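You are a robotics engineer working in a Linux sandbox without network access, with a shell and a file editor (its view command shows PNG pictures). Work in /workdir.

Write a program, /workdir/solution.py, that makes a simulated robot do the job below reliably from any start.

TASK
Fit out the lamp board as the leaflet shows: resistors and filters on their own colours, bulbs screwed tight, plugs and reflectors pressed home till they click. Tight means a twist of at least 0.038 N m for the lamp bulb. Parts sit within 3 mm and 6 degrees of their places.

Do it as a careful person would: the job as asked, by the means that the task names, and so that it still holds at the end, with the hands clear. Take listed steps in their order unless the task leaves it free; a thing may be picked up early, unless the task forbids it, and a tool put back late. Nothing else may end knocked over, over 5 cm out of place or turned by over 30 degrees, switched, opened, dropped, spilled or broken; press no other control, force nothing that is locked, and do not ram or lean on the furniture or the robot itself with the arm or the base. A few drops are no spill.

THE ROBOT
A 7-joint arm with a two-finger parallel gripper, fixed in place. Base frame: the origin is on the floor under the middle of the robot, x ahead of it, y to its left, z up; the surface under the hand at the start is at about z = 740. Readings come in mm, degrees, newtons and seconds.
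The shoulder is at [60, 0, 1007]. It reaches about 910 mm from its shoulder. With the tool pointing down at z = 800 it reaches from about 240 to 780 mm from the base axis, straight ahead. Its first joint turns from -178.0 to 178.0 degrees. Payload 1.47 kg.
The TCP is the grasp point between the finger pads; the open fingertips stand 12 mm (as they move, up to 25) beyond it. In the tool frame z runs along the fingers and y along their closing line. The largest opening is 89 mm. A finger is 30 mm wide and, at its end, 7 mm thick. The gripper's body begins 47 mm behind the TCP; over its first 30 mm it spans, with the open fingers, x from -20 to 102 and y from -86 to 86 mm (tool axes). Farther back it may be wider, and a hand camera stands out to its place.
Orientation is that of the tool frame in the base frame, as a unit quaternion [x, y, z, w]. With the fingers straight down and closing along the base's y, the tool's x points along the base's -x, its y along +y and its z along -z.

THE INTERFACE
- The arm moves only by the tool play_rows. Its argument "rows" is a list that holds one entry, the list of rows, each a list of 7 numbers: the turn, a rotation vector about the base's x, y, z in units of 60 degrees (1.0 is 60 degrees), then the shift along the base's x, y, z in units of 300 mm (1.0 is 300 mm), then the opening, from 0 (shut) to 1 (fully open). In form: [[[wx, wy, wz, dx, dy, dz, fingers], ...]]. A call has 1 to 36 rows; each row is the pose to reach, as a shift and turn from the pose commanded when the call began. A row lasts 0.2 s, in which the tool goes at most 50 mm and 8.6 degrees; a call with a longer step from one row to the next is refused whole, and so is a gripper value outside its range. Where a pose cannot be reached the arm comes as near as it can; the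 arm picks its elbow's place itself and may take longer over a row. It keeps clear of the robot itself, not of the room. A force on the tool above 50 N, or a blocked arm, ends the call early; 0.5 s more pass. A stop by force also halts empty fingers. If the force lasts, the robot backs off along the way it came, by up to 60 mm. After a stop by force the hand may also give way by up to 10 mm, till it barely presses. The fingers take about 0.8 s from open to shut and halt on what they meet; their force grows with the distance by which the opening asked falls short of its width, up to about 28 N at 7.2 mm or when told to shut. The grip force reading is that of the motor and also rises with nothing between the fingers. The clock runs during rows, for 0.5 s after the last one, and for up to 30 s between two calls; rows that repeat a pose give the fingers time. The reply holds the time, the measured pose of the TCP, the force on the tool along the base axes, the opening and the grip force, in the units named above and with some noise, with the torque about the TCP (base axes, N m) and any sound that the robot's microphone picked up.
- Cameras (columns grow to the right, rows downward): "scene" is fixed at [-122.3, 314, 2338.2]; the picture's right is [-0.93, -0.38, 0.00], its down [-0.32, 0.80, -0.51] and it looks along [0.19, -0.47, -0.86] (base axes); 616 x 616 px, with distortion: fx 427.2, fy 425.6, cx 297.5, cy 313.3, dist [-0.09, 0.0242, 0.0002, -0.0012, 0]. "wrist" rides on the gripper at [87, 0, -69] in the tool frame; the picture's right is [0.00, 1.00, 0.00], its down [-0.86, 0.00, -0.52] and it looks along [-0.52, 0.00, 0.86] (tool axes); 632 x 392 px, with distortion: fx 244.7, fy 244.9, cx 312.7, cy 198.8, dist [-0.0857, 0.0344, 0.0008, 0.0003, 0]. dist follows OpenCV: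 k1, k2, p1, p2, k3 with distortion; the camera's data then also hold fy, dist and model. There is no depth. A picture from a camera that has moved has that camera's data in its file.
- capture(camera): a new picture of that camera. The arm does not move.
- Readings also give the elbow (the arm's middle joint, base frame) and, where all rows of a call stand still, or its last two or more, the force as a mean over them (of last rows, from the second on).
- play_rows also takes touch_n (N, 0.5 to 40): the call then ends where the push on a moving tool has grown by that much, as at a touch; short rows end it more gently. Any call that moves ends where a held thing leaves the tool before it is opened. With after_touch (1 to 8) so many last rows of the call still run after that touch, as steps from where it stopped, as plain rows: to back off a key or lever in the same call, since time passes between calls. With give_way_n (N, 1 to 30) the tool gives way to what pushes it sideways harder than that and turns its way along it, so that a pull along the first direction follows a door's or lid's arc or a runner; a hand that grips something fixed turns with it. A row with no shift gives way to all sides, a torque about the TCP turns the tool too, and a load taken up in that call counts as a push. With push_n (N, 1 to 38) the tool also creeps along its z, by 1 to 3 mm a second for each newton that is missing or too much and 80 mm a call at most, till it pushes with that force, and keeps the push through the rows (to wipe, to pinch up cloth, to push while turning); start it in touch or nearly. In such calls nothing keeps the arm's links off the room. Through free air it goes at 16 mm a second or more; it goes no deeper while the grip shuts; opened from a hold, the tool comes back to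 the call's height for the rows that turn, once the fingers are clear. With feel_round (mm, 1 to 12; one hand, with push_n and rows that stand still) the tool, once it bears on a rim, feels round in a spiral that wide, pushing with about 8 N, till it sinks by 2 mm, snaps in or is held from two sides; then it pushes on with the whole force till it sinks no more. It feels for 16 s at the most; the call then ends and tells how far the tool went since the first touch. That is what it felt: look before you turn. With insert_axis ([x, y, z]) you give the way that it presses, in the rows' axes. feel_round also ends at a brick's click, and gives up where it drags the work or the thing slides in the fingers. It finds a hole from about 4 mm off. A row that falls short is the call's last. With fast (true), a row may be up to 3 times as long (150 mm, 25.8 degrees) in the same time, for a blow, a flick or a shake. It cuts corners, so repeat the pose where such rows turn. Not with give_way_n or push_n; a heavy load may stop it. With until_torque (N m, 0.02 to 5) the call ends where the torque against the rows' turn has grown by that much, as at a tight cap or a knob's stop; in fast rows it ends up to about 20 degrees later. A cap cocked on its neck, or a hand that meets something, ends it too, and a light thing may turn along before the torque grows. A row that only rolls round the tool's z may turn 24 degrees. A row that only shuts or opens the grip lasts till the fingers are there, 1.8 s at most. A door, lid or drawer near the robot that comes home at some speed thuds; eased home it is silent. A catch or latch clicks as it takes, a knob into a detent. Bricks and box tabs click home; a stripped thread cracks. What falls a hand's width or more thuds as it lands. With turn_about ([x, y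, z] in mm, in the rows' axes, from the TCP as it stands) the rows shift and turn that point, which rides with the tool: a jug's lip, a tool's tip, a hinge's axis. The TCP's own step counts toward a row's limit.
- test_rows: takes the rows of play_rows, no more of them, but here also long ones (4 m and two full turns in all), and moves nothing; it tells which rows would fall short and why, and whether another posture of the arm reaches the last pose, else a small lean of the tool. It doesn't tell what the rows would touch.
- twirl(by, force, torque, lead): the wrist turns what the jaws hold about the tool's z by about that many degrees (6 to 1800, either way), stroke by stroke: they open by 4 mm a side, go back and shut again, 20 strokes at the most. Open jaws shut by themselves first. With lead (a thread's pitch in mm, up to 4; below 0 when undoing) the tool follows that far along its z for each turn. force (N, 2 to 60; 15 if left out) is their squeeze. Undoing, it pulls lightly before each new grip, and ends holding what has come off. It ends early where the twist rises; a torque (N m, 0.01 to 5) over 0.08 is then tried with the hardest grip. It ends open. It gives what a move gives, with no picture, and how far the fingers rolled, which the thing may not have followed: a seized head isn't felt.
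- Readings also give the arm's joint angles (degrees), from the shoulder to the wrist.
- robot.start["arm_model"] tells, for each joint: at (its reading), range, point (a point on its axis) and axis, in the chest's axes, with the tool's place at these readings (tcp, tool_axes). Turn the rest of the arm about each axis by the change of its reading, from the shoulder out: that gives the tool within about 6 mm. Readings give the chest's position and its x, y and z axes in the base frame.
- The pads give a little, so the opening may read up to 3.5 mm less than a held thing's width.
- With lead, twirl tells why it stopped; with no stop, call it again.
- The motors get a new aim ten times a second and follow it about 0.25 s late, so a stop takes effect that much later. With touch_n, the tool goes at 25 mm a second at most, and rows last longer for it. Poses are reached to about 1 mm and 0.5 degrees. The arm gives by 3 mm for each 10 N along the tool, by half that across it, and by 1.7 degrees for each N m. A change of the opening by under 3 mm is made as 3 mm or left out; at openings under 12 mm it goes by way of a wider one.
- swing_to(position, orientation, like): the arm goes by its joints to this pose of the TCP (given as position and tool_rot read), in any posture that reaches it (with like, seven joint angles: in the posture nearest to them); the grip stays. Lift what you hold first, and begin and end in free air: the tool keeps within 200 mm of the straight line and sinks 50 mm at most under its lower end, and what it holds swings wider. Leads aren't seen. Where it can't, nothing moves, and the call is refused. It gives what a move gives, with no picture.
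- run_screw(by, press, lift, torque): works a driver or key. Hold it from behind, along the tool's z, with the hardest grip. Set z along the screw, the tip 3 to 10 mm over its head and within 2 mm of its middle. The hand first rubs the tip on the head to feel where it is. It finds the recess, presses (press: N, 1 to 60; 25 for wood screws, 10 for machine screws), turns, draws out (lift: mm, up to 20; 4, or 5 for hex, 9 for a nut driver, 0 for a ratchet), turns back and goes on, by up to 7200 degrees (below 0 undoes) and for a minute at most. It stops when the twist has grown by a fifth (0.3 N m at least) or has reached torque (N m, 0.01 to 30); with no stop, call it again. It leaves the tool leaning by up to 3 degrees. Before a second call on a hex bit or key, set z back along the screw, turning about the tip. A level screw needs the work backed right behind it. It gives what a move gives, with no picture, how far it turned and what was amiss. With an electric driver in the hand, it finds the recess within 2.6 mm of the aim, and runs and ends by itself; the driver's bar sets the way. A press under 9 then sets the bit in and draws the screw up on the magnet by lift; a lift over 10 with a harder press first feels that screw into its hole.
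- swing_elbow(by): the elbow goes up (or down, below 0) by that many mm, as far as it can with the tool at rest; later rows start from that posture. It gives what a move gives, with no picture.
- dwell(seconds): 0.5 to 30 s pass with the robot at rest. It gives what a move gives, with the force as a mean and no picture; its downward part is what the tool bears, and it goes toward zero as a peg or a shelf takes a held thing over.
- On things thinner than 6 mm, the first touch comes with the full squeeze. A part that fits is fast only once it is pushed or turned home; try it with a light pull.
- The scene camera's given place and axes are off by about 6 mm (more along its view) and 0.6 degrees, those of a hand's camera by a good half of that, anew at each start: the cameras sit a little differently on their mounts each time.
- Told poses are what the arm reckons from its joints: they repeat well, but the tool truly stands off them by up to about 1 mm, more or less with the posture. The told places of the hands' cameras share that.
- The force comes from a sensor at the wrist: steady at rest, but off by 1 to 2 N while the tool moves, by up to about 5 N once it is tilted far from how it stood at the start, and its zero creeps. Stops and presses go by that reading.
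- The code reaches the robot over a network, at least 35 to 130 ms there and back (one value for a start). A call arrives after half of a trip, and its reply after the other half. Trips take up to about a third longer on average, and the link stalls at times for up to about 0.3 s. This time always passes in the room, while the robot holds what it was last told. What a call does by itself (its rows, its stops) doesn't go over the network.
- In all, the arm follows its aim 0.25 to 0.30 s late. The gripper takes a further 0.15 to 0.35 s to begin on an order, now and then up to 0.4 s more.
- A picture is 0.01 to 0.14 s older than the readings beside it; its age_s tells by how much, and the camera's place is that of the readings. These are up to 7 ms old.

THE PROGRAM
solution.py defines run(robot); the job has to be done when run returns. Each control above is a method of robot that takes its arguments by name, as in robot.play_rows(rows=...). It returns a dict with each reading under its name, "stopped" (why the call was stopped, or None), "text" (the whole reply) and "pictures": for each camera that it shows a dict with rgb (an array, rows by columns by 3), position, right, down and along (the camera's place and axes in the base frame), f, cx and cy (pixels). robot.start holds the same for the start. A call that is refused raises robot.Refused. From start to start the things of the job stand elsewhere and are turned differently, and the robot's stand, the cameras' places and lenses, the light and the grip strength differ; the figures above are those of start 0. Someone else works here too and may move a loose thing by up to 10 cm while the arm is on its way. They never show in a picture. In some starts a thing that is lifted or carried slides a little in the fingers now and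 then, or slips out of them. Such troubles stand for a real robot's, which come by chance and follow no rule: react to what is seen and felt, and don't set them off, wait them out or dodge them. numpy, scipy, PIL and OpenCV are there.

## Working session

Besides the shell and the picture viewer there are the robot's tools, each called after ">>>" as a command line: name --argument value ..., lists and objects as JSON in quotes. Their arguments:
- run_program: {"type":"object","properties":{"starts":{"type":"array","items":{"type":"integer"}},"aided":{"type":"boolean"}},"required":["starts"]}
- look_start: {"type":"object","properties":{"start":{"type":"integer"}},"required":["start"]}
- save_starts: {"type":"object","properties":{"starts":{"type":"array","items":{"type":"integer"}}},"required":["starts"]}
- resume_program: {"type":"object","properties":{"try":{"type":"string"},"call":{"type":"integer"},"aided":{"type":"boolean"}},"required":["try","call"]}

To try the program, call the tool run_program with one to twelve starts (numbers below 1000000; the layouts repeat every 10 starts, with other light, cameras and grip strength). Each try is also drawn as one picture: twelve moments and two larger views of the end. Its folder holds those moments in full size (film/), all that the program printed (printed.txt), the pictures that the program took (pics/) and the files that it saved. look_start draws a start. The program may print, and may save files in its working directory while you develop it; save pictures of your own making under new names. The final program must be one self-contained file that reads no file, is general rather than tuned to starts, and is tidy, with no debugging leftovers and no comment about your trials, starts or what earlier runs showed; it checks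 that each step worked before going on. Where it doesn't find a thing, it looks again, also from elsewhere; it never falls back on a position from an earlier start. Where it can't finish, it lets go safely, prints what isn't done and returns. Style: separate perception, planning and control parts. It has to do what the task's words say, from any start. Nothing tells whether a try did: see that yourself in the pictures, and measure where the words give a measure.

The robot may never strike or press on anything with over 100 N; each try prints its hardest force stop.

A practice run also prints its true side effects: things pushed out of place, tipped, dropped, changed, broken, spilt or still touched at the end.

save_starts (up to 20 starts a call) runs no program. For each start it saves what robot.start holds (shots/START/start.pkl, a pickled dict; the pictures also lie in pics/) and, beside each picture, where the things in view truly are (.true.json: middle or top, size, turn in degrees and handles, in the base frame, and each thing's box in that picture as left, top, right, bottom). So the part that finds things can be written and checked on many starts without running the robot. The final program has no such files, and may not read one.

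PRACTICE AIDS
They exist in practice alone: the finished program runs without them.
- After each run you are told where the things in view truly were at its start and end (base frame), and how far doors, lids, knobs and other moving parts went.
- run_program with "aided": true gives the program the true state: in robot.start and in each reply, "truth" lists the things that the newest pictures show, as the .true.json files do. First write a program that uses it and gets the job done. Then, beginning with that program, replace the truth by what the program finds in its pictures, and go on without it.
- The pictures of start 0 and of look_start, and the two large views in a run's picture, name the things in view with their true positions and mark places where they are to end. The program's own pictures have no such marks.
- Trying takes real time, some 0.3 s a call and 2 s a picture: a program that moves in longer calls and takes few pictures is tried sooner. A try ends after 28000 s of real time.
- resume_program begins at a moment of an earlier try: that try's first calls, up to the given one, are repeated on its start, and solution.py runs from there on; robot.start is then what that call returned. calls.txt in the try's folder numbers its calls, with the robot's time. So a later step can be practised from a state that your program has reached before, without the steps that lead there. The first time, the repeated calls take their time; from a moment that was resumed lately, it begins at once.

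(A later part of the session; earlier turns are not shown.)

>>> run_program --starts '[0,3,4,6,7,8,9]' --aided true

```text
start 0: the program ran to its end; ended at 3116 s after 1515 calls; force stops 1, the hardest at 50 N; side effects: none; picture: runs/016_start0/film.png
truly, at the start (base frame, mm): lamp board middle [573.0, -95.0, 762.0], turned 8.0 degrees; red filter middle [620.0, 91.0, 769.0], turned -90.0 degrees; green filter middle [620.0, 235.0, 769.0], turned -90.0 degrees; blue filter middle [620.0, 163.0, 769.0], turned -90.0 degrees; link plug middle [555.0, -287.0, 768.0], turned -90.0 degrees; red resistor plug middle [715.0, -409.0, 748.0], turned -94.0 degrees; lamp bulb middle [543.0, 325.0, 748.0], turned 48.0 degrees; reflector tube middle [705.0, 235.0, 785.0], turned -90.0 degrees; link plug middle [486.0, -290.0, 748.0], turned 86.0 degrees; green resistor plug middle [713.0, -369.0, 748.0], turned -104.0 degrees; lamp bulb middle [487.0, 242.0, 748.0], turned -133.0 degrees; reflector tube middle [705.0, 163.0, 785.0], turned -90.0 degrees; link plug middle [555.0, -407.0, 768.0], turned -90.0 degrees; blue resistor plug middle [482.0, -397.0, 748.0], turned -170.0 degrees; lamp bulb middle [574.0, 38.0, 748.0], turned -24.0 degrees; reflector tube middle [705.0, 91.0, 785.0], turned -90.0 degrees
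truly, at the end (base frame, mm): lamp board middle [572.0, -96.0, 762.0], turned 9.0 degrees; red filter middle [489.0, -52.0, 828.0], turned 82.0 degrees; green filter middle [563.0, -41.0, 828.0], turned -170.0 degrees; blue filter middle [628.0, 192.0, 769.0], turned -103.0 degrees; link plug middle [508.0, -172.0, 777.0], turned -171.0 degrees; red resistor plug middle [500.0, -125.0, 777.0], turned -171.0 degrees; lamp bulb middle [637.0, -29.0, 793.0], turned -67.0 degrees; reflector tube middle [563.0, -40.0, 798.0], turned 136.0 degrees; link plug middle [656.0, -150.0, 777.0], turned -171.0 degrees; green resistor plug middle [574.0, -114.0, 777.0], turned 9.0 degrees; reflector tube middle [573.0, 36.0, 774.0], turned -52.0 degrees; link plug middle [582.0, -161.0, 777.0], turned 9.0 degrees; blue resistor plug middle [649.0, -102.0, 777.0], turned 9.0 degrees; reflector tube middle [489.0, -52.0, 798.0], turned 9.0 degrees; bulb rack middle [625.0, 163.0, 749.0], turned -90.0 degrees; lamp board leaflet middle [881.0, -216.0, 873.0], turned -84.0 degrees
Not done: reflector of the blue lamp
Not done: blue filter
END [3116s #1515] cpu 123

start 3: the program ran to its end; ended at 6600 s after 3012 calls; force stops 0; side effects: none; picture: runs/016_start3/film.png
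truly, at the start (base frame, mm): lamp board middle [604.0, 7.0, 762.0], turned -87.0 degrees; red filter middle [620.0, 191.0, 769.0], turned -90.0 degrees; green filter middle [620.0, 335.0, 769.0], turned -90.0 degrees; blue filter middle [620.0, 263.0, 769.0], turned -90.0 degrees; link plug middle [555.0, -187.0, 768.0], turned -90.0 degrees; red resistor plug middle [742.0, -255.0, 748.0], turned -84.0 degrees; lamp bulb middle [610.0, 422.0, 748.0], turned -143.0 degrees; reflector tube middle [705.0, 335.0, 785.0], turned -90.0 degrees; link plug middle [565.0, -399.0, 759.0], turned -85.0 degrees; green resistor plug middle [722.0, -294.0, 748.0], turned 170.0 degrees; lamp bulb middle [488.0, 324.0, 748.0], turned -128.0 degrees; reflector tube middle [705.0, 263.0, 785.0], turned -90.0 degrees; link plug middle [488.0, -226.0, 748.0], turned -87.0 degrees; blue resistor plug middle [645.0, -187.0, 768.0], turned -90.0 degrees; reflector tube middle [705.0, 191.0, 785.0], turned -90.0 degrees; bulb rack middle [625.0, 263.0, 749.0], turned -90.0 degrees
truly, at the end (base frame, mm): 
Not done: link of the blue lamp
END [6600s #3012] cpu 401

start 4: the program ran to its end; ended at 2514 s after 1176 calls; force stops 1, the hardest at 50 N; side effects: none; picture: runs/016_start4/film.png
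truly, at the start (base frame, mm): lamp board middle [655.0, 1.0, 762.0], turned 178.0 degrees; red filter middle [620.0, 191.0, 769.0], turned -90.0 degrees; green filter middle [620.0, 335.0, 769.0], turned -90.0 degrees; blue filter middle [620.0, 263.0, 769.0], turned -90.0 degrees; link plug middle [578.0, -358.0, 748.0], turned 9.0 degrees; red resistor plug middle [734.0, -286.0, 748.0], turned -107.0 degrees; lamp bulb middle [564.0, 411.0, 748.0], turned -18.0 degrees; reflector tube middle [705.0, 335.0, 785.0], turned -90.0 degrees; link plug middle [555.0, -247.0, 768.0], turned -90.0 degrees; green resistor plug middle [723.0, -204.0, 748.0], turned -10.0 degrees; lamp bulb middle [491.0, 286.0, 748.0], turned 68.0 degrees; reflector tube middle [705.0, 263.0, 785.0], turned -90.0 degrees; link plug middle [679.0, -357.0, 748.0], turned 166.0 degrees; blue resistor plug middle [667.0, -138.0, 748.0], turned 178.0 degrees; lamp bulb middle [540.0, 191.0, 768.0], turned -90.0 degrees; reflector tube middle [705.0, 191.0, 785.0], turned -90.0 degrees
truly, at the end (base frame, mm): lamp board middle [654.0, 0.0, 762.0], turned 178.0 degrees; red filter middle [727.0, -58.0, 828.0], turned 132.0 degrees; green filter middle [652.0, -56.0, 828.0], turned -20.0 degrees; blue filter middle [578.0, -53.0, 828.0], turned 12.0 degrees; link plug middle [657.0, 66.0, 777.0], turned 178.0 degrees; red resistor plug middle [730.0, 15.0, 777.0], turned 178.0 degrees; reflector tube middle [577.0, -53.0, 798.0], turned 28.0 degrees; link plug middle [582.0, 69.0, 777.0], turned -2.0 degrees; green resistor plug middle [655.0, 18.0, 777.0], turned 178.0 degrees; reflector tube middle [652.0, -56.0, 798.0], turned -167.0 degrees; link plug middle [731.0, 63.0, 777.0],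 turned 178.0 degrees; blue resistor plug middle [580.0, 21.0, 777.0], turned 178.0 degrees; reflector tube middle [727.0, -59.0, 798.0], turned 177.0 degrees; bulb rack middle [625.0, 263.0, 749.0], turned -90.0 degrees; lamp board leaflet middle [915.0, 64.0, 873.0], turned -89.0 degrees; plug rack middle [600.0, -247.0, 751.0], turned -90.0 degrees
END [2514s #1176] cpu 77

start 6: the program ran to its end; ended at 3864 s after 1758 calls; force stops 0; side effects: none; picture: runs/016_start6/film.png
truly, at the start (base frame, mm): lamp board middle [590.0, 12.0, 762.0], turned -87.0 degrees; red filter middle [620.0, 191.0, 769.0], turned -90.0 degrees; green filter middle [620.0, 335.0, 769.0], turned -90.0 degrees; blue filter middle [620.0, 263.0, 769.0], turned -90.0 degrees; link plug middle [628.0, -170.0, 768.0], turned 101.0 degrees; red resistor plug middle [730.0, -239.0, 748.0], turned 112.0 degrees; lamp bulb middle [565.0, 412.0, 748.0], turned 151.0 degrees; reflector tube middle [705.0, 335.0, 785.0], turned -90.0 degrees; link plug middle [558.0, -253.0, 768.0], turned -74.0 degrees; green resistor plug middle [661.0, -286.0, 768.0], turned -74.0 degrees; lamp bulb middle [464.0, 336.0, 748.0], turned -68.0 degrees; reflector tube middle [705.0, 263.0, 785.0], turned -90.0 degrees; link plug middle [510.0, -351.0, 748.0], turned 96.0 degrees; blue resistor plug middle [500.0, -304.0, 748.0], turned 107.0 degrees; lamp bulb middle [772.0, 186.0, 748.0], turned 74.0 degrees; reflector tube middle [705.0, 191.0, 785.0], turned -90.0 degrees
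truly, at the end (base frame, mm): lamp board middle [590.0, 12.0, 762.0], turned -87.0 degrees; red filter middle [642.0, 89.0, 828.0], turned -89.0 degrees; green filter middle [646.0, 15.0, 828.0], turned 106.0 degrees; blue filter middle [649.0, -60.0, 828.0], turned -135.0 degrees; link plug middle [527.0, -66.0, 777.0], turned 93.0 degrees; red resistor plug middle [568.0, 86.0, 777.0], turned 93.0 degrees; reflector tube middle [642.0, 89.0, 798.0], turned 47.0 degrees; link plug middle [524.0, 9.0, 777.0], turned -87.0 degrees; green resistor plug middle [572.0, 11.0, 777.0], turned 93.0 degrees; reflector tube middle [649.0, -61.0, 798.0], turned -133.0 degrees; link plug middle [520.0, 84.0, 777.0], turned 93.0 degrees; blue resistor plug middle [575.0, -64.0, 777.0], turned -87.0 degrees; reflector tube middle [646.0, 14.0, 798.0], turned 18.0 degrees; lamp board leaflet middle [907.0, -44.0, 873.0], turned -91.0 degrees; bulb rack middle [625.0, 263.0, 749.0], turned -90.0 degrees; plug rack middle [601.0, -240.0, 751.0], turned -74.0 degrees
END [3864s #1758] cpu 135

start 7: the program ran to its end; ended at 2715 s after 1257 calls; force stops 0; side effects: none; picture: runs/016_start7/film.png
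truly, at the start (base frame, mm): lamp board middle [639.0, -93.0, 762.0], turned -177.0 degrees; red filter middle [620.0, 91.0, 769.0], turned -90.0 degrees; green filter middle [620.0, 235.0, 769.0], turned -90.0 degrees; blue filter middle [620.0, 163.0, 769.0], turned -90.0 degrees; red resistor plug middle [729.0, -351.0, 748.0], turned -66.0 degrees; lamp bulb middle [632.0, 284.0, 748.0], turned -174.0 degrees; reflector tube middle [705.0, 235.0, 785.0], turned -90.0 degrees; link plug middle [555.0, -347.0, 768.0], turned -90.0 degrees; green resistor plug middle [712.0, -400.0, 748.0], turned -94.0 degrees; lamp bulb middle [554.0, 288.0, 748.0], turned 1.0 degrees; reflector tube middle [705.0, 163.0, 785.0], turned -90.0 degrees; blue resistor plug middle [722.0, -238.0, 748.0], turned -129.0 degrees; lamp bulb middle [787.0, 198.0, 748.0], turned 143.0 degrees; reflector tube middle [705.0, 91.0, 785.0], turned -90.0 degrees; bulb rack middle [625.0, 163.0, 749.0], turned -90.0 degrees; blue t-shirt middle [788.0, 386.0, 775.0], its own corners (two of the hem, then the upper outer ends) [[708.0, 391.0, 742.0], [784.0, 409.0, 741.0], [805.0, 288.0, 741.0], [728.0, 459.0, 743.0]], the middle of its top edge [881.0, 333.0, 742.0], 17% lying open
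truly, at the end (base frame, mm): lamp board middle [639.0, -93.0, 762.0], turned -177.0 degrees; red filter middle [717.0, -144.0, 828.0], turned -60.0 degrees; green filter middle [642.0, -148.0, 828.0], turned -105.0 degrees; blue filter middle [567.0, -152.0, 828.0], turned -119.0 degrees; link plug middle [710.0, -22.0, 777.0], turned -177.0 degrees; red resistor plug middle [713.0, -70.0, 777.0], turned -177.0 degrees; reflector tube middle [567.0, -153.0, 798.0], turned 138.0 degrees; link plug middle [635.0, -26.0, 777.0], turned 3.0 degrees; green resistor plug middle [638.0, -74.0, 777.0], turned -177.0 degrees; reflector tube middle [642.0, -148.0, 798.0], turned -162.0 degrees; link plug middle [560.0, -31.0, 777.0], turned 3.0 degrees; blue resistor plug middle [563.0, -79.0, 777.0], turned -177.0 degrees; reflector tube middle [717.0, -144.0, 798.0], turned -87.0 degrees; lamp board leaflet middle [914.0, -101.0, 873.0], turned -89.0 degrees; plug rack middle [600.0, -347.0, 751.0], turned -90.0 degrees; bulb rack middle [625.0, 163.0, 749.0], turned -90.0 degrees
END [2715s #1257] cpu 77

start 8: the program ran to its end; ended at 2641 s after 1217 calls; force stops 0; side effects: none; picture: runs/016_start8/film.png
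truly, at the start (base frame, mm): lamp board middle [609.0, -52.0, 762.0], turned -90.0 degrees; red filter middle [620.0, 141.0, 769.0], turned -90.0 degrees; green filter middle [620.0, 285.0, 769.0], turned -90.0 degrees; blue filter middle [620.0, 213.0, 769.0], turned -90.0 degrees; link plug middle [717.0, -197.0, 757.0], turned 94.0 degrees; red resistor plug middle [721.0, -345.0, 748.0], turned -169.0 degrees; lamp bulb middle [471.0, 221.0, 748.0], turned -84.0 degrees; reflector tube middle [705.0, 285.0, 785.0], turned -90.0 degrees; link plug middle [478.0, -216.0, 748.0], turned 124.0 degrees; green resistor plug middle [740.0, -263.0, 748.0], turned 29.0 degrees; lamp bulb middle [590.0, 382.0, 748.0], turned 19.0 degrees; reflector tube middle [705.0, 213.0, 785.0], turned -90.0 degrees; link plug middle [485.0, -310.0, 748.0], turned 93.0 degrees; blue resistor plug middle [645.0, -237.0, 768.0], turned -90.0 degrees; lamp bulb middle [528.0, 85.0, 748.0], turned 135.0 degrees; reflector tube middle [705.0, 141.0, 785.0], turned -90.0 degrees
truly, at the end (base frame, mm): lamp board middle [610.0, -54.0, 762.0], turned -90.0 degrees; red filter middle [667.0, 21.0, 828.0], turned -47.0 degrees; green filter middle [666.0, -54.0, 828.0], turned 12.0 degrees; blue filter middle [666.0, -128.0, 828.0], turned 147.0 degrees; link plug middle [544.0, 22.0, 777.0], turned 90.0 degrees; red resistor plug middle [592.0, 22.0, 777.0], turned 90.0 degrees; reflector tube middle [666.0, -54.0, 798.0], turned -1.0 degrees; link plug middle [544.0, -128.0, 777.0], turned -90.0 degrees; green resistor plug middle [592.0, -53.0, 777.0], turned -90.0 degrees; reflector tube middle [666.0, -129.0, 798.0], turned 118.0 degrees; link plug middle [544.0, -53.0, 777.0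], turned -90.0 degrees; blue resistor plug middle [592.0, -128.0, 777.0], turned -90.0 degrees; reflector tube middle [667.0, 21.0, 798.0], turned -121.0 degrees; lamp board leaflet middle [871.0, 81.0, 873.0], turned -92.0 degrees; plug rack middle [600.0, -299.0, 751.0], turned -89.0 degrees; bulb rack middle [625.0, 215.0, 749.0], turned -91.0 degrees
END [2641s #1217] cpu 75

start 9: the program ran to its end; ended at 664 s after 343 calls; force stops 0; side effects: lb bulb0 is still touched; picture: runs/016_start9/film.png
truly, at the start (base frame, mm): lamp board middle [599.0, 2.0, 762.0], turned 95.0 degrees; red filter middle [620.0, 191.0, 769.0], turned -90.0 degrees; green filter middle [620.0, 335.0, 769.0], turned -90.0 degrees; blue filter middle [620.0, 263.0, 769.0], turned -90.0 degrees; link plug middle [539.0, -143.0, 754.0], turned 94.0 degrees; red resistor plug middle [740.0, -282.0, 748.0], turned 172.0 degrees; lamp bulb middle [477.0, 255.0, 748.0], turned 103.0 degrees; reflector tube middle [705.0, 335.0, 785.0], turned -90.0 degrees; link plug middle [555.0, -247.0, 768.0], turned -90.0 degrees; green resistor plug middle [619.0, -380.0, 748.0], turned 33.0 degrees; reflector tube middle [705.0, 263.0, 785.0], turned -90.0 degrees; link plug middle [482.0, -284.0, 748.0], turned 24.0 degrees; blue resistor plug middle [715.0, -175.0, 748.0], turned -6.0 degrees; reflector tube middle [705.0, 191.0, 785.0], turned -90.0 degrees; plug rack middle [600.0, -247.0, 751.0], turned -90.0 degrees
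truly, at the end (base frame, mm): lamp board middle [602.0, 6.0, 762.0], turned 93.0 degrees; red filter middle [620.0, 191.0, 769.0], turned -90.0 degrees; green filter middle [620.0, 335.0, 769.0], turned -90.0 degrees; blue filter middle [620.0, 263.0, 769.0], turned -90.0 degrees; lamp bulb middle [539.0, 72.0, 833.0], turned 140.0 degrees; reflector tube middle [705.0, 335.0, 785.0], turned -90.0 degrees; reflector tube middle [705.0, 263.0, 785.0], turned -90.0 degrees; reflector tube middle [705.0, 191.0, 785.0], turned -90.0 degrees; bulb rack middle [625.0, 263.0, 749.0], turned -90.0 degrees; plug rack middle [600.0, -247.0, 751.0], turned -90.0 degrees; lamp board leaflet middle [896.0, 100.0, 873.0], turned -92.0 degrees
Traceback n.py", line 1911, in attempt
    action(*arguments)
    ~~~~~~^^^^^^^^^^^^
  File "solution.py", line 1966, in advance
    bench.insert(transfer.put, transfer.goal, fit)
    ~~~~~~~~~~~~^^^^^^^^^^^^^^^^^^^^^^^^^^^^^^^^^^
  File "solution.py", line 2160, in _ins
    try: return f(self,put,goal,fit)
                ~^^^^^^^^^^^^^^^^^^^
  File "solution.py", line 1801, in insert
    raise Trouble(f"the {self.held.part} did not go into its place")
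<run_path>.Trouble: the white bulb did not go into its place

During handling of the above exception, another exception occurred:

Traceback (most recent call last):
  File "solution.py", line 2185, in run
    try: _run(robot)
         ~~~~^^^^^^^
  File "solution.py", line 2094, in run
    job.work()
    ~~~~~~~~^^
  File "solution.py", line 1903, in work
    self.do_step(step)
    ~~~~~~~~~~~~^^^^^^
  File "solution.py", line 1937, in do_step
    if not self.attempt(self.advance, part, [place for place in places if place.takes(part)]):
           ~~~~~~~~~~~~^^^^^^^^^^^^^^^^^^^^^^^^^^^^^^^^^^^^^^^^^^^^^^^^^^^^^^^^^^^^^^^^^^^^^^
  File "solution.py", line 1914, in attempt
    self.recover(trouble)
    ~~~~~~~~~~~~^^^^^^^^^
  File "solution.py", line 2125, in g
    r=f(self,*a,**k)
  File "solution.py", line 1920, in recover
    return self.bench.recover()
           ~~~~~~~~~~~~~~~~~~^^
  File "solution.py", line 1824, in recover
    self.set_down(*put[1:3])
                   ~~~^^^^^
TypeError: 'NoneType' object is not subscriptable

END [664s #343] cpu 37
```

```bash
cd /workdir; cat runs/016_start9/log.txt | head -30 | cut -c1-260; echo; echo ======; sed -n 1,200p runs/016_start0/log.txt | cut -c1-200 | head -c 7000
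```

```text
(J3 -24>-24 d0.1) (J3 -18>-18 d0.2) (J3 -36>-36 d0.2) stock [64s #30] table 740.1 14 [-1.4 -2.6 -5.4]
(J3 -26>-26 d0.1) (J3 -21>-21 d0.4) ex [93s #37] white bulb [480. 249. 748.] t90 m0.77 true[-1.6  1.1 -0.1] t90  14
  pick c1.5 w16 L0>-0 p4/6 to[385. 180. 748.]   TROUBLE [112s #45] the fingers met something over the white bulb
(J3 -29>-29 d0.0) (J3 -45>-31 d1.1) ex [142s #59] white bulb [479. 250. 748.] t90 m0.78 true[-1.1  0.5 -0.1] t90  14
ex [155s #64] white bulb [537. 395. 748.] t90 m0.85 true[-0.8  0.5 -0.1] t90  
  pick c3.4 w16 L-5>-5 p3/6 to[385. 180. 748.] (J3 22>4 d0.4) gap 15.1
(J3 -19>-19 d0.3) ex [197s #84] white bulb [386. 180. 748.] t90 m0.84 true[-1.1 -0.3 -0.1] t90  
  pick c4.0 w16 L40>-50 p6/6 to[551. -79. 802.] gap 15.1
(J3 22>22 d0.3)   held true[-0.6  0.1  0.2] t1 0.2 -3.3 p-4.7 
(J3 19>19 d0.0) (J3 15>15 d0.1) (J3 28>28 d0.0)   twirl 720.0 False  twirl 340.0 True(J3 -35>-35 d0.0)   top0.0   DONE bulb of the red lamp [371s #142]
(J3 -25>-25 d0.4) (J3 -18>-18 d0.2) (J3 -17>-17 d0.0) ex [398s #156] white bulb [479. 249. 748.] t90 m0.69 true[-1.1  0.7 -0.1] t90  
  pick c2.4 w38 L-5>-5 p6/6 to[385. 180. 748.] (J3 -26>-26 d0.1) gap 38.3
(J3 -17>-17 d0.0) ex [442s #175] white bulb [377. 178. 748.] t90 m0.87 true[-0.6  0.2 -0.1] t90  
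  pick c4.1 w16 L40>-50 p6/6 to[538.  70. 802.] gap 15.7
  held true[-0.2 -0.1 -0.5] t2 0.2 -3.7 p-3.7 -1.1 p-2.8 -0.5 -1.8 p-1.6 0.1 -1.2 p-1.4 -0.8 p-1.0 -0.3 -0.3 0.2 0.1 3.6 5.4 3.4 5.1 5.3 5.3 5.3 5.3 5.3 5.2 5.5 5.3 5.3 5.4 5.1 5.3 
  TROUBLE [662s #342] the white bulb did not go into its place
Traceback n.py", line 1911, in attempt
    action(*arguments)
    ~~~~~~^^^^^^^^^^^^
  File "solution.py", line 1966, in advance
    bench.insert(transfer.put, transfer.goal, fit)
    ~~~~~~~~~~~~^^^^^^^^^^^^^^^^^^^^^^^^^^^^^^^^^^
  File "solution.py", line 2160, in _ins
    try: return f(self,put,goal,fit)
                ~^^^^^^^^^^^^^^^^^^^
  File "solution.py", line 1801, in insert
    raise Trouble(f"the {self.held.part} did not go into its place")
<run_path>.Trouble: the white bulb did not go into its place

During handling of the above exception, another exception occurred:

======
(J3 -30>-30 d0.0) (J3 -24>-24 d0.1) (J3 -41>-14 d0.1) stock [64s #30] table 740.2 15 [ 2.5 -1.1  8.1]
ex [90s #35] white bulb [490. 246. 748.] t90 m0.89 true[ 0.1 -0.3 -0.2] t90  
  pick c5.5 w16 L-20>-20 p2/6 to[385. 180. 748.] (J3 19>19 d0.1) gap 15.6
(J3 16>16 d0.0) ex [134s #57] white bulb [379. 178. 748.] t90 m0.81 true[ 0.6  0.4 -0.2] t90  
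  pick c4.1 w16 L40>-50 p6/6 to[490. -51. 802.] (J3 22>22 d0.0) gap 15.2
(J3 33>33 d0.4)   held true[ 0.4 -0.9  0.1] t0 -0.4 -3.3 p-5.2 
  twirl 720.0 False  twirl 330.0 True  top0.1   DONE bulb of the red lamp [303s #105]
ex [326s #116] white bulb [568.  40. 748.] t90 m0.76 true[ 1.   0.  -0.2] t90  
  pick c6.4 w38s L-5>-5 p4/6 to[385.  60. 748.] (J3 -25>-25 d0.0) gap 37.2
ex [365s #135] white bulb [395.  60. 748.] t90 m0.86 true[ 1.1  0.4 -0.2] t90  
  pick c4.2 w16 L40>-50 p6/6 to[563. -41. 802.] (J3 -31>-31 d0.0) gap 15.6
  held true[-0.3 -0.2 -0.3] t1 0.1 -4.3 p-4.4 
(J3 -18>-18 d0.0)   twirl 720.0 False  twirl 309.0 True(J3 -42>-20 d0.6)   top0.1   DONE bulb of the green lamp [539s #186]
ex [565s #197] white bulb [538. 322. 748.] t90 m0.80 true[ 1.6 -0.3 -0.2] t90  
  pick c4.6 w16 L50>-40 p6/6 to[637. -29. 802.] (J3 -25>-6 d0.2) gap 15.6
  held true[-0.5 -0.4 -0.8] t0 0.9 -3.4 p-3.4 
(J3 -24>-16 d0.2) (J3 -33>-33 d0.1) (J3 -18>-18 d0.0)   twirl 720.0 False  twirl 346.0 True(J3 -26>-5 d0.8)   top-0.1   DONE bulb of the blue lamp [743s #254]
ex [767s #265] white reflector [704.  91. 785.] t0 m0.72 true[ 0.7  0.4 -0.2] t0  
  pick c0.1 w44 L0>0 p6/6 to[488. -52. 800.] (J3 -22>-10 d1.1) gap 43.6
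(J3 -17>-17 d0.1)   held true[-1.3 -0.7 -0.2] t0 -7.8 p-10.0 
(J3 -18>-18 d0.1)   top1.6   snap@15N   DONE reflector of the red lamp [843s #309]
ex [857s #315] white reflector [704. 163. 785.] t0 m0.74 true[ 0.6  0.4 -0.2] t0  
  pick c0.1 w44 L0>-0 p6/6 to[563. -41. 800.] (J3 26>13 d0.8) gap 44.0
(J3 -22>-9 d1.2)    STOP play_rows stopped in row 20: the held thing left the tool; the commanded pose is now the measured one [882s #328] [562.3, -41.4, 877.8] [-3.1, 12.4, -1.7, 117.0, 0.3, 50.5, 1.

  TROUBLE [887s #328] stopped in row 20: the held thing left the tool; the commanded pose is now the measured one
SEARCH [946s #361] 14 [('red filter', array([609., 121., 773.])), ('blue filter', array([627., 192., 773.]))]
ex [946s #361] white reflector [562. -41. 780.] t90 m0.74 true[-73.3 -10.6  17.8] t0 GONE 14
(J3 19>19 d0.0) ex [961s #366] white reflector [704. 235. 785.] t0 m0.57 true[ 0.7  0.5 -0.2] t0  14
  pick c0.1 w44 L0>-0 p6/6 to[562. -41. 800.] gap 44.0
(J3 26>16 d0.6)   held true[-0.7 -0.2 -0.5] t0 -5.7 p-9.8 
  top1.7   snap@17N   DONE reflector of the green lamp [1053s #417]
(J3 -39>-39 d0.2) (J3 -43>-14 d0.7) SEARCH [1090s #440] 14 [('red filter', array([609., 121., 773.])), ('blue filter', array([627., 192., 773.]))]
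(J3 -39>-39 d0.2) (J3 -43>-3 d0.6) (J3 16>16 d0.1) (J3 26>26 d0.2) (J3 38>20 d0.4) (J3 -19>-19 d0.2) (J3 -18>-2 d0.5) (J3 16>16 d0.2) (J3 20>20 d0.1) SEARCH [1200s #501] 14 [('red filter', array([609.
(J3 -39>-39 d0.2) (J3 -42>-4 d0.2) (J3 26>26 d0.1) (J3 37>22 d0.6) (J3 -19>-19 d0.2) (J3 -19>1 d2.5) (J3 18>18 d0.2) (J3 22>22 d0.1) SEARCH [1309s #561] 14 [('red filter', array([609., 121., 773.])), 
(J3 17>17 d0.2) ex [1323s #567] red filter [609. 121. 773.] t0 m0.94 true[ 1.3  0.3 -0.7] t0  14
  pick c1.9 w44 L10>10 p6/6 to[489. -52. 831.] gap 44.0
(J3 35>6 d0.2)   held true[-0.2  0.  -0.4] t0 -6.1 p-6.6 
(J3 -20>-20 d0.1) (J3 -25>-25 d0.0)   top0.0   DONE red filter [1412s #615]
(J3 -17>-17 d0.0) ex [1427s #622] green filter [619. 238. 773.] t0 m0.89 true[ 0.9  0.8 -0.7] t0  14
  pick c1.7 w44 L0>-0 p6/6 to[562. -41. 831.] (J3 24>24 d0.0) gap 44.0
(J3 20>20 d0.1)   held true[ 0.1 -0.3  0.4] t0 -5.2 p-5.2 
  top1.1   DONE green filter [1504s #669]
(J3 -22>-22 d0.4) ex [1520s #676] blue plug [ 489. -397.  748.] t90 m0.74 true[-0.1  0.9 -0.2] t90  14
  pick c3.5 w34 L0>-0 p4/6 to[ 345. -180.  748.] gap 34.0
ex [1564s #696] blue plug [ 344. -182.  748.] t90 m0.71 true[ 0.8  1.  -0.2] t90  14
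  pick c4.1 w34 L-25>65 p6/6 to[ 644. -408.  780.] (J3 -20>-20 d0.0) gap 34.0
(J3 -23>-23 d0.3) 2.8 -7.8 p-7.8 
(J3 -45>-24 d0.6) ex [1627s #729] blue plug [ 643. -409.  774.] t0 m0.77 true[0.7 0.6 0. ] t0  14
  pick c1.2 w34 L-5>-5 p4/6 to[ 648. -102.  790.] (J3 32>28 d0.2) gap 34.0
(J3 28>19 d1.0)   held true[ 0.9 -0.6 -0. ] t0 -0.1 -2.4 p-7.9 
(J3 22>22 d0.0)   top5.6   snap@20N   DONE blue resistor [1712s #782]
ex [1727s #788] green plug [ 712. -362.  748.] t90 m0.57 true[ 0.9 -0.3 -0.2] t90  14
  PUSH [ 711.  -426.3  771.7] [ 730.8 -314.   771.7]
(J3 -42>-18 d0.7) ex [1769s #803] green plug [ 713. -258.  747.] t93 m0.71 true[0.6 0.9 1.1] t90  14
  pick c3.5 w38 L0>-0 p6/6 to[ 345. -180.  748.] (J3 27>18 d1.2)   TROUBLE [1787s #810] the fingers met something over the green plug
(J3 -19>-19 d0.1) (J3 -22>-22 d0.2) ex [1815s #823] green plug [ 713. -257.  748.] t90 m0.73 true[ 0.4 -0.  -0.2] t90  14
ex [1831s #828] red plug [ 715. -402.  748.] t90 m0.62 true[17.3 99.1 -0.2] t90 GONE 14
(J3 -29>-23 d0.2) ex [1846s #834] red plug [ 733. -289.  748.] t90 m0.65 true[ 0.5 -0.1 -0.2] t90  14
  pick c6.8 w38 L-25>-25 p4/6 to[ 345. -180.  748.] (J3 22>10 d1.3) gap 38.0
(J3 -28>-3 d0.6) ex [1900s #857] red plug [ 343. -181.  748.] t90 m0.71 true[ 1.2  1.  -0.2] t90  14
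  pick c4.3 w34 L35>-55 p6/6 to[ 499. -125.  790.] gap 34.0
(J3 -23>-23 d0.1)   held true[ 0.3 -0.8 -1.8] t1 1.6 -0.6 p-6.6 
  top5.9   snap@26N   DONE red resistor [1998s #909]
ex [2011s #915] green plug [ 713. -258.  748.] t90 m0.68 true[ 0.5  0.4 -0.2] t90  14
  pick c5.0 w44s L-5>-5 p6/6 to[ 345. -180.  748.] (J3 17>17 d0.1) gap 38.0
(J3 -20>-8 d0.5) ex [2056s #933] green plug [ 339. -178.  748.] t90 m0.70 true[ 0.8  1.1 -0.2] t90  14
  pick c5.5 w34 L50>-40 p6/6 to[ 574. -114.  790.] (J3 -20>-20 d0.1) gap 34.0
(J3 -36>-36 d0.4)   held true[-0.3 -0.3 -2. ] t0 1.6 -0.9 p-6.0 
(J3 -33>-33 d0.0) (J3 -22>-22 d0.1) (J3 -30>-30 d0.0)   top6.2   snap@23N   DONE green resistor [2151s #990]
(J3 -34>-7 d0.4) (J3 -20>-20 d0.4) ex [2167s #998] black plug [ 486. -297.  748.] t90 m0.40 true[-0.1  0.5 -0.2] t90  14
  pick c3.1 w38 L-5>-5 p6/6 to[ 345. -180.  748.] gap 38.0
ex [2203s #1016] black plug [ 345. -181.  748.] t90 m0.70 true[ 1.3  0.3 -0.2] t90  14
  pick c5.2 w34 L-35>55 p6/3 to[ 655. -150.  790.] (J3 -30>-30 d0.1) gap 34.0
(J3 -29>-29 d0.5)   held true[-0.1 -0.1 -1.5] t0 1.5 -0.7 p-7.1 
(J3 -21>-21 d0.1) (J3 -29>-29 d0.0)   top5.2   snap@27N   DONE link of the blue lamp [2311s #1077]
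(J3 -24>-8 d0.5) (J3 -22>-22 d0.1) ex [2326s #1085] black plug [ 554. -288.  774.] t0 m0.75 true[1.4 0.7 0. ] t0  14
  pick c1.9 w16 L0>0 p6/6 to[ 507. -172.  790.] gap 16.0
  held true[-0.  -1.4 -0.4] t0 -0.1 -0.1 0.0 -0.2 -2.4 p-7.6 
(J3 -16>-16 d0.0)   top5.8   snap@15N   DONE link of the red lamp [2420s #1142]
(J3 -16>-16 d0.0) (J3 -26>-26 d0.2) ex [2435s #1150] black plug [ 553. -408.  774.] t0 m0.75 true[0.6 0.8 0. ] t0  14
  pick c1.9 w16 L0>0 p6/6 to[ 581. -161.  790.] gap 16.
```

```bash
cd /workdir; for d in runs/015_start* runs/016_start*; do echo $d $(stat -c %y $d/film.png | cut -c12-19) $(stat -c %y $d/calls.txt | cut -c12-19) first: $(stat -c %y $(ls $d/pics/*.png | head -1) | cut -c12-19) pics $(grep -c capture $d/calls.txt) calls $(wc -l < $d/calls.txt); done; sed -E 's/\(J3 [^)]*\) ?//g' runs/016_start3/log.txt | cut -c1-170 | grep -v "^$" | awk 'NR>38' | head -c 5500
```

```text
runs/015_start1 00:00:00 00:00:00 first: 00:00:00 pics 254 calls 1412
runs/015_start2 00:00:00 00:00:00 first: 00:00:00 pics 124 calls 940
runs/015_start5 00:00:00 00:00:00 first: 00:00:00 pics 132 calls 970
runs/016_start0 00:00:00 00:00:00 first: 00:00:00 pics 325 calls 1515
runs/016_start3 00:00:00 00:00:00 first: 00:00:00 pics 408 calls 3012
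runs/016_start4 00:00:00 00:00:00 first: 00:00:00 pics 146 calls 1175
runs/016_start6 00:00:00 00:00:00 first: 00:00:00 pics 313 calls 1758
runs/016_start7 00:00:00 00:00:00 first: 00:00:00 pics 166 calls 1257
runs/016_start8 00:00:00 00:00:00 first: 00:00:00 pics 147 calls 1217
runs/016_start9 00:00:00 00:00:00 first: 00:00:00 pics 35 calls 343
  pick c2.1 w44 L10>10 p6/6 to[664. -63. 831.] gap 43.2
  held true[-0.6  0.6 -0.1] t0 -2.3 p-6.8 
  top-0.1   DONE blue filter [1273s #529]
ex [1288s #535] green filter [620. 336. 773.] t0 m0.91 true[ 0.2 -1.1 -0.8] t0  
  pick c2.1 w44 L10>10 p6/6 to[660.  12. 831.] gap 44.0
  held true[-0.3  0.2 -0.7] t0 -3.7 p-6.9 
  top0.2   DONE green filter [1367s #579]
ex [1380s #585] red filter [694. 248. 773.] t0 m0.94 true[-0.  -1.  -0.8] t0  
  pick c2.0 w44 L0>0 p6/6 to[656.  87. 831.] gap 44.0
  held true[ 1.1 -0.5 -0.2] t0 -2.1 p-6.3 
  top-0.1   DONE red filter [1461s #635]
ex [1476s #642] blue plug [ 645. -187.  775.] t0 m0.78 true[ 0.1 -0.2 -0.1] t0  
  pick c1.7 w16 L0>-0 p6/6 to[590. -67. 790.] gap 16.0
  held true[-0.3 -0.4 -0. ] t0 0.1 -2.6 p-7.6 
  top5.7   snap@15N   DONE blue resistor [1560s #693]
ex [1574s #699] red plug [ 741. -247.  748.] t90 m0.74 true[ 0.3 -1.8 -0.3] t90  
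  pick c6.0 w46s L-10>-10 p6/6 to[ 385. -180.  748.] gap 46.8
ex [1615s #718] red plug [ 385. -179.  748.] t90 m0.78 true[ 0.8  0.1 -0.3] t90  
  pick c4.2 w34 L-25>65 p6/6 to[582.  83. 790.] gap 34.0
  held true[-0.2 -0.5  0.1] t0 -0.6 -0.6 -0.4 -2.7 p-8.0 
  top5.7   snap@15N   DONE red resistor [1716s #781]
ex [1732s #788] green plug [ 729. -295.  748.] t90 m0.69 true[-0.8 -0.6 -0.3] t90  
  pick c2.8 w34 L15>15 p6/6 to[ 385. -180.  748.] gap 34.0
ex [1780s #811] green plug [ 385. -179.  748.] t90 m0.74 true[ 0.9  0.1 -0.3] t90  
  pick c4.5 w34 L-35>55 p6/6 to[ 645. -307.  780.] gap 34.0
0.9 -10.2 p-9.9 
ex [1844s #845] green plug [ 645. -307.  775.] t0 m0.82 true[ 0.4 -0.9 -0.1] t0  
  pick c1.7 w16 L0>-0 p6/6 to[586.   8. 790.] gap 16.0
  held true[0.3 0.  0.3] t0 0.1 -1.9 p-8.1 
  top5.4   snap@24N   DONE green resistor [1933s #897]
ex [1947s #903] black plug [ 488. -218.  748.] t90 m0.48 true[ 0.2 -1.4 -0.3] t90  
  pick c3.2 w38 L0>-0 p6/6 to[ 385. -180.  748.] gap 38.0
ex [1998s #926] black plug [ 385. -180.  748.] t90 m0.70 true[ 0.4 -0.5 -0.3] t90  
  pick c5.1 w34 L40>-50 p6/3 to[534.  80. 790.] gap 34.0
  held true[-0.4  0.3  0.4] t0 -0.3 -3.6 p-8.3 
  top5.5   snap@17N   DONE link of the red lamp [2089s #980]
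ex [2104s #988] black plug [ 555. -186.  775.] t0 m0.80 true[ 0.2 -0.5 -0.1] t0  
  pick c1.7 w16 L0>-0 p6/6 to[538.   6. 790.] gap 16.0
  held true[0.5 0.  0.2] t0 -0.3 -0.0 -0.3 -0.0 0.1 -0.0 -2.0 p-8.1 
  top5.5   snap@25N   DONE link of the green lamp [2211s #1056]
ex [2228s #1063] black plug [ 565. -398.  753.] t180 m0.76 true[-0.2 -0.7 -0.1] t180  
  pick c4.7 w34 L-10>-10 p6/6 to[ 385. -180.  753.] gap 34.0
ex [2282s #1086] black plug [ 385. -178.  753.] t180 m0.64 true[ 0.2 -1.  -0.1] t180  
  pick c4.2 w34 L-10>-10 p6/6 to[ 385. -180.  753.] gap 34.0
ex [2325s #1105] black plug [ 384. -180.  753.] t180 m0.62   
  pick c4.2 w34 L-10>-10 p6/6 to[ 385. -180.  753.] gap 34.0
ex [2372s #1126] black plug [ 384. -180.  753.] t180 m0.58   
  pick c4.2 w34 L-10>-10 p6/6 to[ 385. -180.  753.] gap 34.0
ex [2422s #1149] black plug [ 385. -180.  753.] t180 m0.63 true[ 0.4 -1.2 -0.1] t180  
  pick c4.2 w34 L-10>-10 p6/6 to[ 385. -180.  753.] gap 34.0
ex [2471s #1171] black plug [ 385. -180.  753.] t180 m0.64 true[ 0.5 -1.  -0.1] t180  
  pick c4.2 w34 L-10>-10 p6/6 to[ 385. -180.  753.] gap 34.0
ex [2521s #1194] black plug [ 384. -180.  753.] t180 m0.65   
  pick c4.2 w34 L-10>-10 p6/6 to[ 385. -180.  753.] gap 34.0
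ex [2571s #1217] black plug [ 385. -180.  753.] t180 m0.62   
  pick c4.2 w34 L-10>-10 p6/6 to[ 385. -180.  753.] gap 34.0
ex [2621s #1240] black plug [ 384. -179.  753.] t180 m0.61   
  pick c4.2 w34 L-10>-10 p6/6 to[ 385. -180.  753.] gap 34.0
ex [2671s #1263] black plug [ 385. -180.  753.] t180 m0.63 true[ 0.2 -1.  -0.1] t180  
  pick c4.2 w34 L-10>-10 p6/6 to[ 385. -180.  753.] gap 34.0
ex [2718s #1284] black plug [ 384. -180.  753.] t180 m0.62   
  pick c4.2 w34 L-10>-10 p6/6 to[ 385. -180.  753.] gap 34.0
ex [2768s #1307] black plug [ 385. -179.  753.] t180 m0.61 true[ 0.2 -0.7 -0.1] t180  
  pick c4.2 w34 L-10>-10 p6/6 to[ 385. -180.  753.] gap 34.0
ex [2815s #1327] black plug [ 385. -179.  753.] t180 m0.62 true[ 0.2 -0.5 -0.1] t180  
  pick c4.2 w34 L-10>-10 p6/6 to[ 385. -180.  753.] gap 34.0
ex [2866s #1350] black plug [ 385. -179.  753.] t180 m0.63 true[ 0.5 -0.6 -0.1] t180  
  pick c4.2 w34 L-10>-10 p6/6 to[ 385. -180.  753.] gap 34.0
ex [2916s #1373] black plug [ 385. -180.  753.] t180 m0.62 true[ 0.2 -0.7 -0.1] t180  
  pick c4.2 w34 L-10>-10 p6/6 to[ 385. -180.  753.] gap 34.0
ex [2965s #1394] black plug [ 385. -180.  753.] t180 m0.67 true[ 0.1 -0.3 -0.1] t180  
  pick c4.2 w34 L-10>-10 p6/6 to[ 385. -180.  753.] gap 34.0
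ex [3014s #1416] black plug [ 385. -179.  753.] t180 m0.60 true[ 0.2 -0.5 -0.1] t180  
  pick c4.2 w34 L-10>-10 p6/6 to[ 385. -180.  753.] gap 34.0
ex [3065s #1439] black plug [ 384. -180.  753.] t180 m0.66 true[ 0.6 -0.4 -0.1] t180  
  pick c4.2 w34 L-10>-10 p6/6 to[ 385. -180.  753.] gap 34.0
ex [3116s #1462] black plug [ 384. -179.  753.] t180 m0.66 true[ 0.7 -0.5 -0.1] t180  
  pick c4.2 w34 L-10>-10 p6/6 to[ 385. -180.  753.] gap 34.0
ex [3167s #1485] black plug [ 384. -181.  753.] t180 m0.61 true[ 1.  -0.4 -0.1] t180  
  pick c4.2 w34 L-10>-10 p6/6 to[ 385. -180.  753.] gap 34.0
ex [3218s #1508] black plug [ 384. -180.  753.] t180 m0.62 true[ 0.6 -1.  -0.1] t180  
  pick c4.2 w34 L-10>-10 p6/6 to[ 385. -180.  753.] gap 34.0
ex [3268s #1531] black plug [ 385. -180.  753.] t180 m0.63 true[ 0.3 -1.  -0.1] t180  
  pick c4.2 w34 L-10>-10 p6/6 to[ 385. -18
```

```bash
cd /workdir; cat > dev/anom.sh <<'E'
#!/bin/bash
# anomalies of a run's logs
for d in runs/$1_start${2:-*}; do echo "== $d"; sed -E 's/\(J3 [^)]*\) ?//g; s/; the commanded pose is now the measured one//; s/ \(the readings are from after the stop\)//; s/array//g' $d/log.txt | grep -E "TROUBLE|STOP|GONE|SEARCH|PUSH|MOVED|HEARD|INSPECT|Not done|Stopped|stock|board \[|( -?[0-9.]+){7}|END" | cut -c1-${3:-190}; done
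E
chmod +x dev/anom.sh; for s in 4 6 7 8; do dev/anom.sh 016 $s; done; dev/anom.sh 016 3 | head -12; grep -h -o "snap@[0-9]*" runs/01[56]_start*/log.txt runs/015*/printed.txt 2>/dev/null| sort -t@ -k2 -n | uniq -c | tr '\n' ' '
```

```text
== runs/016_start4
  TROUBLE [0s #1] it found no way there; nothing moved
stock [65s #31] table 740.0 15 [-0.7 -0.8 -0.3]
  top1.2   snap@22N    STOP play_rows stopped in row 3: the held thing left the tool [825s #293] [724.9, -59.6, 849.5] [-1.5, 46.5, -5.7, 68.6, 4.4, 64.9, 24.9]
  pick c1.5 w44 L0>-0 p6/6 to[651. -56. 831.]   TROUBLE [1263s #524] the green filter is not in the fingers
ex [1297s #539] green filter [620. 334. 767.] t90 m0.92 true[-65.6   3.7   2. ] t0 GONE 
  top5.2    STOP play_rows stopped in row 3: the force on the tool passed its limit at 50 N [2156s #994] [578.9, 68.4, 820.3] [22.5, 21.2, -15.6, 116.6, 8.1, 41.8, 94.4]
INSPECT [2511s #1174] [] [('red filter', 828.0, 0), ('green filter', 828.0, 0), ('blue filter', 828.0, 0)]
END [2514s #1176] cpu 77
== runs/016_start6
stock [67s #29] table 740.1 15 [-0.  -0.5 -4. ]
  pick c2.9 w38 L-10>-10 p6/6 to[385. 180. 748.]   TROUBLE [572s #193] the white bulb is not in the fingers
ex [601s #205] white bulb [771. 182. 748.] t90 m0.66 true[ 14.4 -71.8  -0.1] t90 GONE 
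  pick c1.7 w16 L0>-0 p6/6 to[385. 180. 748.]   TROUBLE [634s #220] the white bulb is not in the fingers
  pick c2.5 w38 L-5>-5 p6/6 to[385.  60. 748.]   MOVED white bulb   TROUBLE [688s #246] the white bulb has moved
  pick c3.3 w16 L0>0 p4/6 to[385. 180. 748.]   TROUBLE [742s #271] the white bulb is not in the fingers
  pick c4.9 w16 L0>0 p6/6 to[385. 180. 748.]   TROUBLE [805s #299] the white bulb is not in the fingers
  pick c5.0 w38s L-5>-5 p6/6 to[385.  60. 748.]   MOVED white bulb   TROUBLE [862s #326] the white bulb has moved
  pick c5.3 w34s L-5>-5 p4/6 to[385.  60. 748.]   MOVED white bulb   TROUBLE [916s #351] the white bulb has moved
  pick c5.5 w38 L-5>-5 p6/6 to[385.  60. 748.]   TROUBLE [974s #377] the white bulb is not in the fingers
  pick c5.9 w28s L-5>-5 p3/6 to[385. 180. 748.]   MOVED white bulb   TROUBLE [1028s #403] the white bulb has moved
  pick c6.0 w38 L-10>5 p3/6 to[385. 180. 748.]   MOVED white bulb   TROUBLE [1082s #429] the white bulb has moved
  pick c5.9 w31s L-5>-5 p3/6 to[385. 180. 748.]   TROUBLE [1138s #456] the white bulb is not in the fingers
  pick c6.0 w38 L55>-5 p3/6 to[385.  60. 748.]   MOVED white bulb   TROUBLE [1197s #482] the white bulb has moved
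  pick c4.4 w16 L-5>-5 p2/6 to[385. 180. 748.]   TROUBLE [1258s #511] the white bulb is not in the fingers
  pick c6.4 w23s L0>-0 p4/6 to[385. 180. 748.]   TROUBLE [1317s #540] the white bulb is not in the fingers
  pick c5.7 w16 L0>0 p4/6 to[385. 180. 748.]   TROUBLE [1377s #569] the white bulb is not in the fingers
  pick c6.7 w38s L0>0 p6/6 to[385. 180. 748.]   TROUBLE [1437s #598] the white bulb is not in the fingers
  pick c6.2 w28s L-5>-5 p6/6 to[385. 180. 748.]   MOVED white bulb   TROUBLE [1494s #626] the white bulb has moved
  pick c7.8 w16 L0>0 p6/6 to[385. 180. 748.]   TROUBLE [1558s #654] the white bulb is not in the fingers
  pick c8.0 w39s L-5>-5 p6/6 to[385.  60. 748.]   TROUBLE [1620s #683] the white bulb is not in the fingers
  pick c8.3 w35s L-5>-5 p4/6 to[385.  60. 748.]   TROUBLE [1680s #710] the white bulb is not in the fingers
  pick c8.5 w38 L-5>-5 p6/6 to[385.  60. 748.]   TROUBLE [1743s #738] the white bulb is not in the fingers
  pick c7.1 w37s L5>5 p6/6 to[385. -60. 748.]   MOVED white bulb   TROUBLE [1802s #767] the white bulb has moved
  pick c9.0 w38 L-10>5 p3/6 to[385. 180. 748.]   TROUBLE [1859s #793] the white bulb is not in the fingers
  pick c8.9 w28s L0>0 p6/6 to[385. 180. 748.]   TROUBLE [1921s #819] the white bulb is not in the fingers
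  pick c9.4 w23s L0>-0 p4/6 to[385. 180. 748.]   TROUBLE [1979s #846] the white bulb is not in the fingers
  pick c8.1 w22s L-5>-5 p2/6 to[385. 180. 748.]   TROUBLE [2042s #876] the white bulb is not in the fingers
  pick c6.8 w38 L10>-5 p6/6 to[385.  60. 748.]   TROUBLE [2102s #904] the white bulb is not in the fingers
INSPECT [3336s #1539] ['bulb of the red lamp', 'reflector of the red lamp', 'red filter'] [('red filter', 769.0, 0), ('green filter', 828.0, 0), ('blue filter', 828.0, 0), ('link plug', 777.
  pick c9.9 w30s L-5>-5 p2/6 to[385. -60. 748.]   TROUBLE [3364s #1552] the white bulb is not in the fingers
ex [3392s #1566] white bulb [677. 113. 780.] t90 m0.40 true[ -30.9 -103.8   12.9] t0 GONE 
INSPECT [3861s #1756] [] [('red filter', 828.0, 0), ('green filter', 828.0, 0), ('blue filter', 828.0, 0), ('link plug', 777.0, 1), ('link plug', 777.0, 1), ('green resistor plug', 777.0, 1)
END [3864s #1758] cpu 135
== runs/016_start7
stock [64s #29] table 740.1 15 [-0.1 -2.2  3.4]
  board [ 0.8 -4.2] ex [91s #34] white bulb [548. 289. 748.] t90 m0.88 true[ 0.7 -0.7 -0.1] t90  
  board [-0.7  4.1] ex [147s #60] white bulb [392. 184. 748.] t90 m0.82 true[ 0.9 -1.2 -0.1] t90  
  pick c2.1 w44 L10>10 p6/6 to[ 717. -143.  831.]   MOVED red filter   TROUBLE [1137s #443] the red filter has moved
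ex [1169s #458] red filter [620.  92. 773.] t0 m0.92 true[ 0.3 71.3 -0.6] t0 GONE 
  pick c5.5 w34 L-15>-15 p2/6 to[ 385. -180.  748.]   TROUBLE [1662s #716] the fingers met something over the red plug
  pick c7.4 w38 L-30>-30 p2/6 to[ 345. -180.  748.]   TROUBLE [1729s #746] the green plug is not in the fingers
INSPECT [2712s #1255] [] [('red filter', 828.0, 0), ('green filter', 828.0, 0), ('blue filter', 828.0, 0)]
END [2715s #1257] cpu 77
== runs/016_start8
stock [61s #27] table 740.3 15 [-2.7 -1.2 -0.6]
   STOP play_rows stopped in row 8: the held thing left the tool [1626s #705] [572.8, -240.4, 833.9] [-27.1, 27.1, 2.3, 103.3, -1.6, 49.8, -23.1]
  TROUBLE [1628s #705] stopped in row 8: the held thing left the tool
ex [1656s #718] green plug [ 570. -240.  770.] t90 m0.78 true[ 23.9 -57.1   0.7] t90 GONE 
INSPECT [2638s #1215] [] [('red filter', 828.0, 0), ('green filter', 828.0, 0), ('blue filter', 828.0, 0), ('link plug', 777.0, 1), ('link plug', 777.0, 1)]
END [2641s #1217] cpu 75
== runs/016_start3
stock [63s #29] table 740.3 15 [ 4.2 -3.9  1.6]
  board [-0.4  1. ]   twirl 720.0 False  twirl 351.0 True  top-0.1   DONE bulb of the red lamp [792s #279]
  pick c0.2 w44 L-10>-10 p6/6 to[664. -63. 800.]   MOVED white reflector   TROUBLE [998s #382] the white reflector has moved
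  pick c2.1 w44 L10>10 p6/6 to[656.  87. 831.]   MOVED red filter   TROUBLE [1146s #459] the red filter has moved
ex [1171s #471] red filter [620. 192. 773.] t0 m0.93 true[ 0.2 71.1 -0.8] t0 GONE 
  held true[0.5 0.  0.2] t0 -0.3 -0.0 -0.3 -0.0 0.1 -0.0 -2.0 p-8.1 
INSPECT [3582s #1670] ['link of the blue lamp'] [('red filter', 828.0, 0), ('green filter', 828.0, 0), ('blue filter', 828.0, 0), ('link plug', 777.0, 1), ('link plug', 759.0, 180), ('green 
INSPECT [5096s #2346] ['link of the blue lamp'] [('red filter', 828.0, 0), ('green filter', 828.0, 0), ('blue filter', 828.0, 0), ('link plug', 777.0, 1), ('link plug', 759.0, 180), ('green 
INSPECT [6597s #3010] ['link of the blue lamp'] []
Not done: link of the blue lamp
END [6600s #3012] cpu 401
      1 snap@7       1 snap@8       1 snap@9       1 snap@10       2 snap@11       4 snap@12       3 snap@13       2 snap@14      11 snap@15       8 snap@16       6 snap@17       4 snap@18       4 snap@19       5 snap@20       5 snap@21       5 snap@22       5 snap@23       4 snap@24       2 snap@25       1 snap@26       2 snap@27       1 snap@28       1 snap@29 
```

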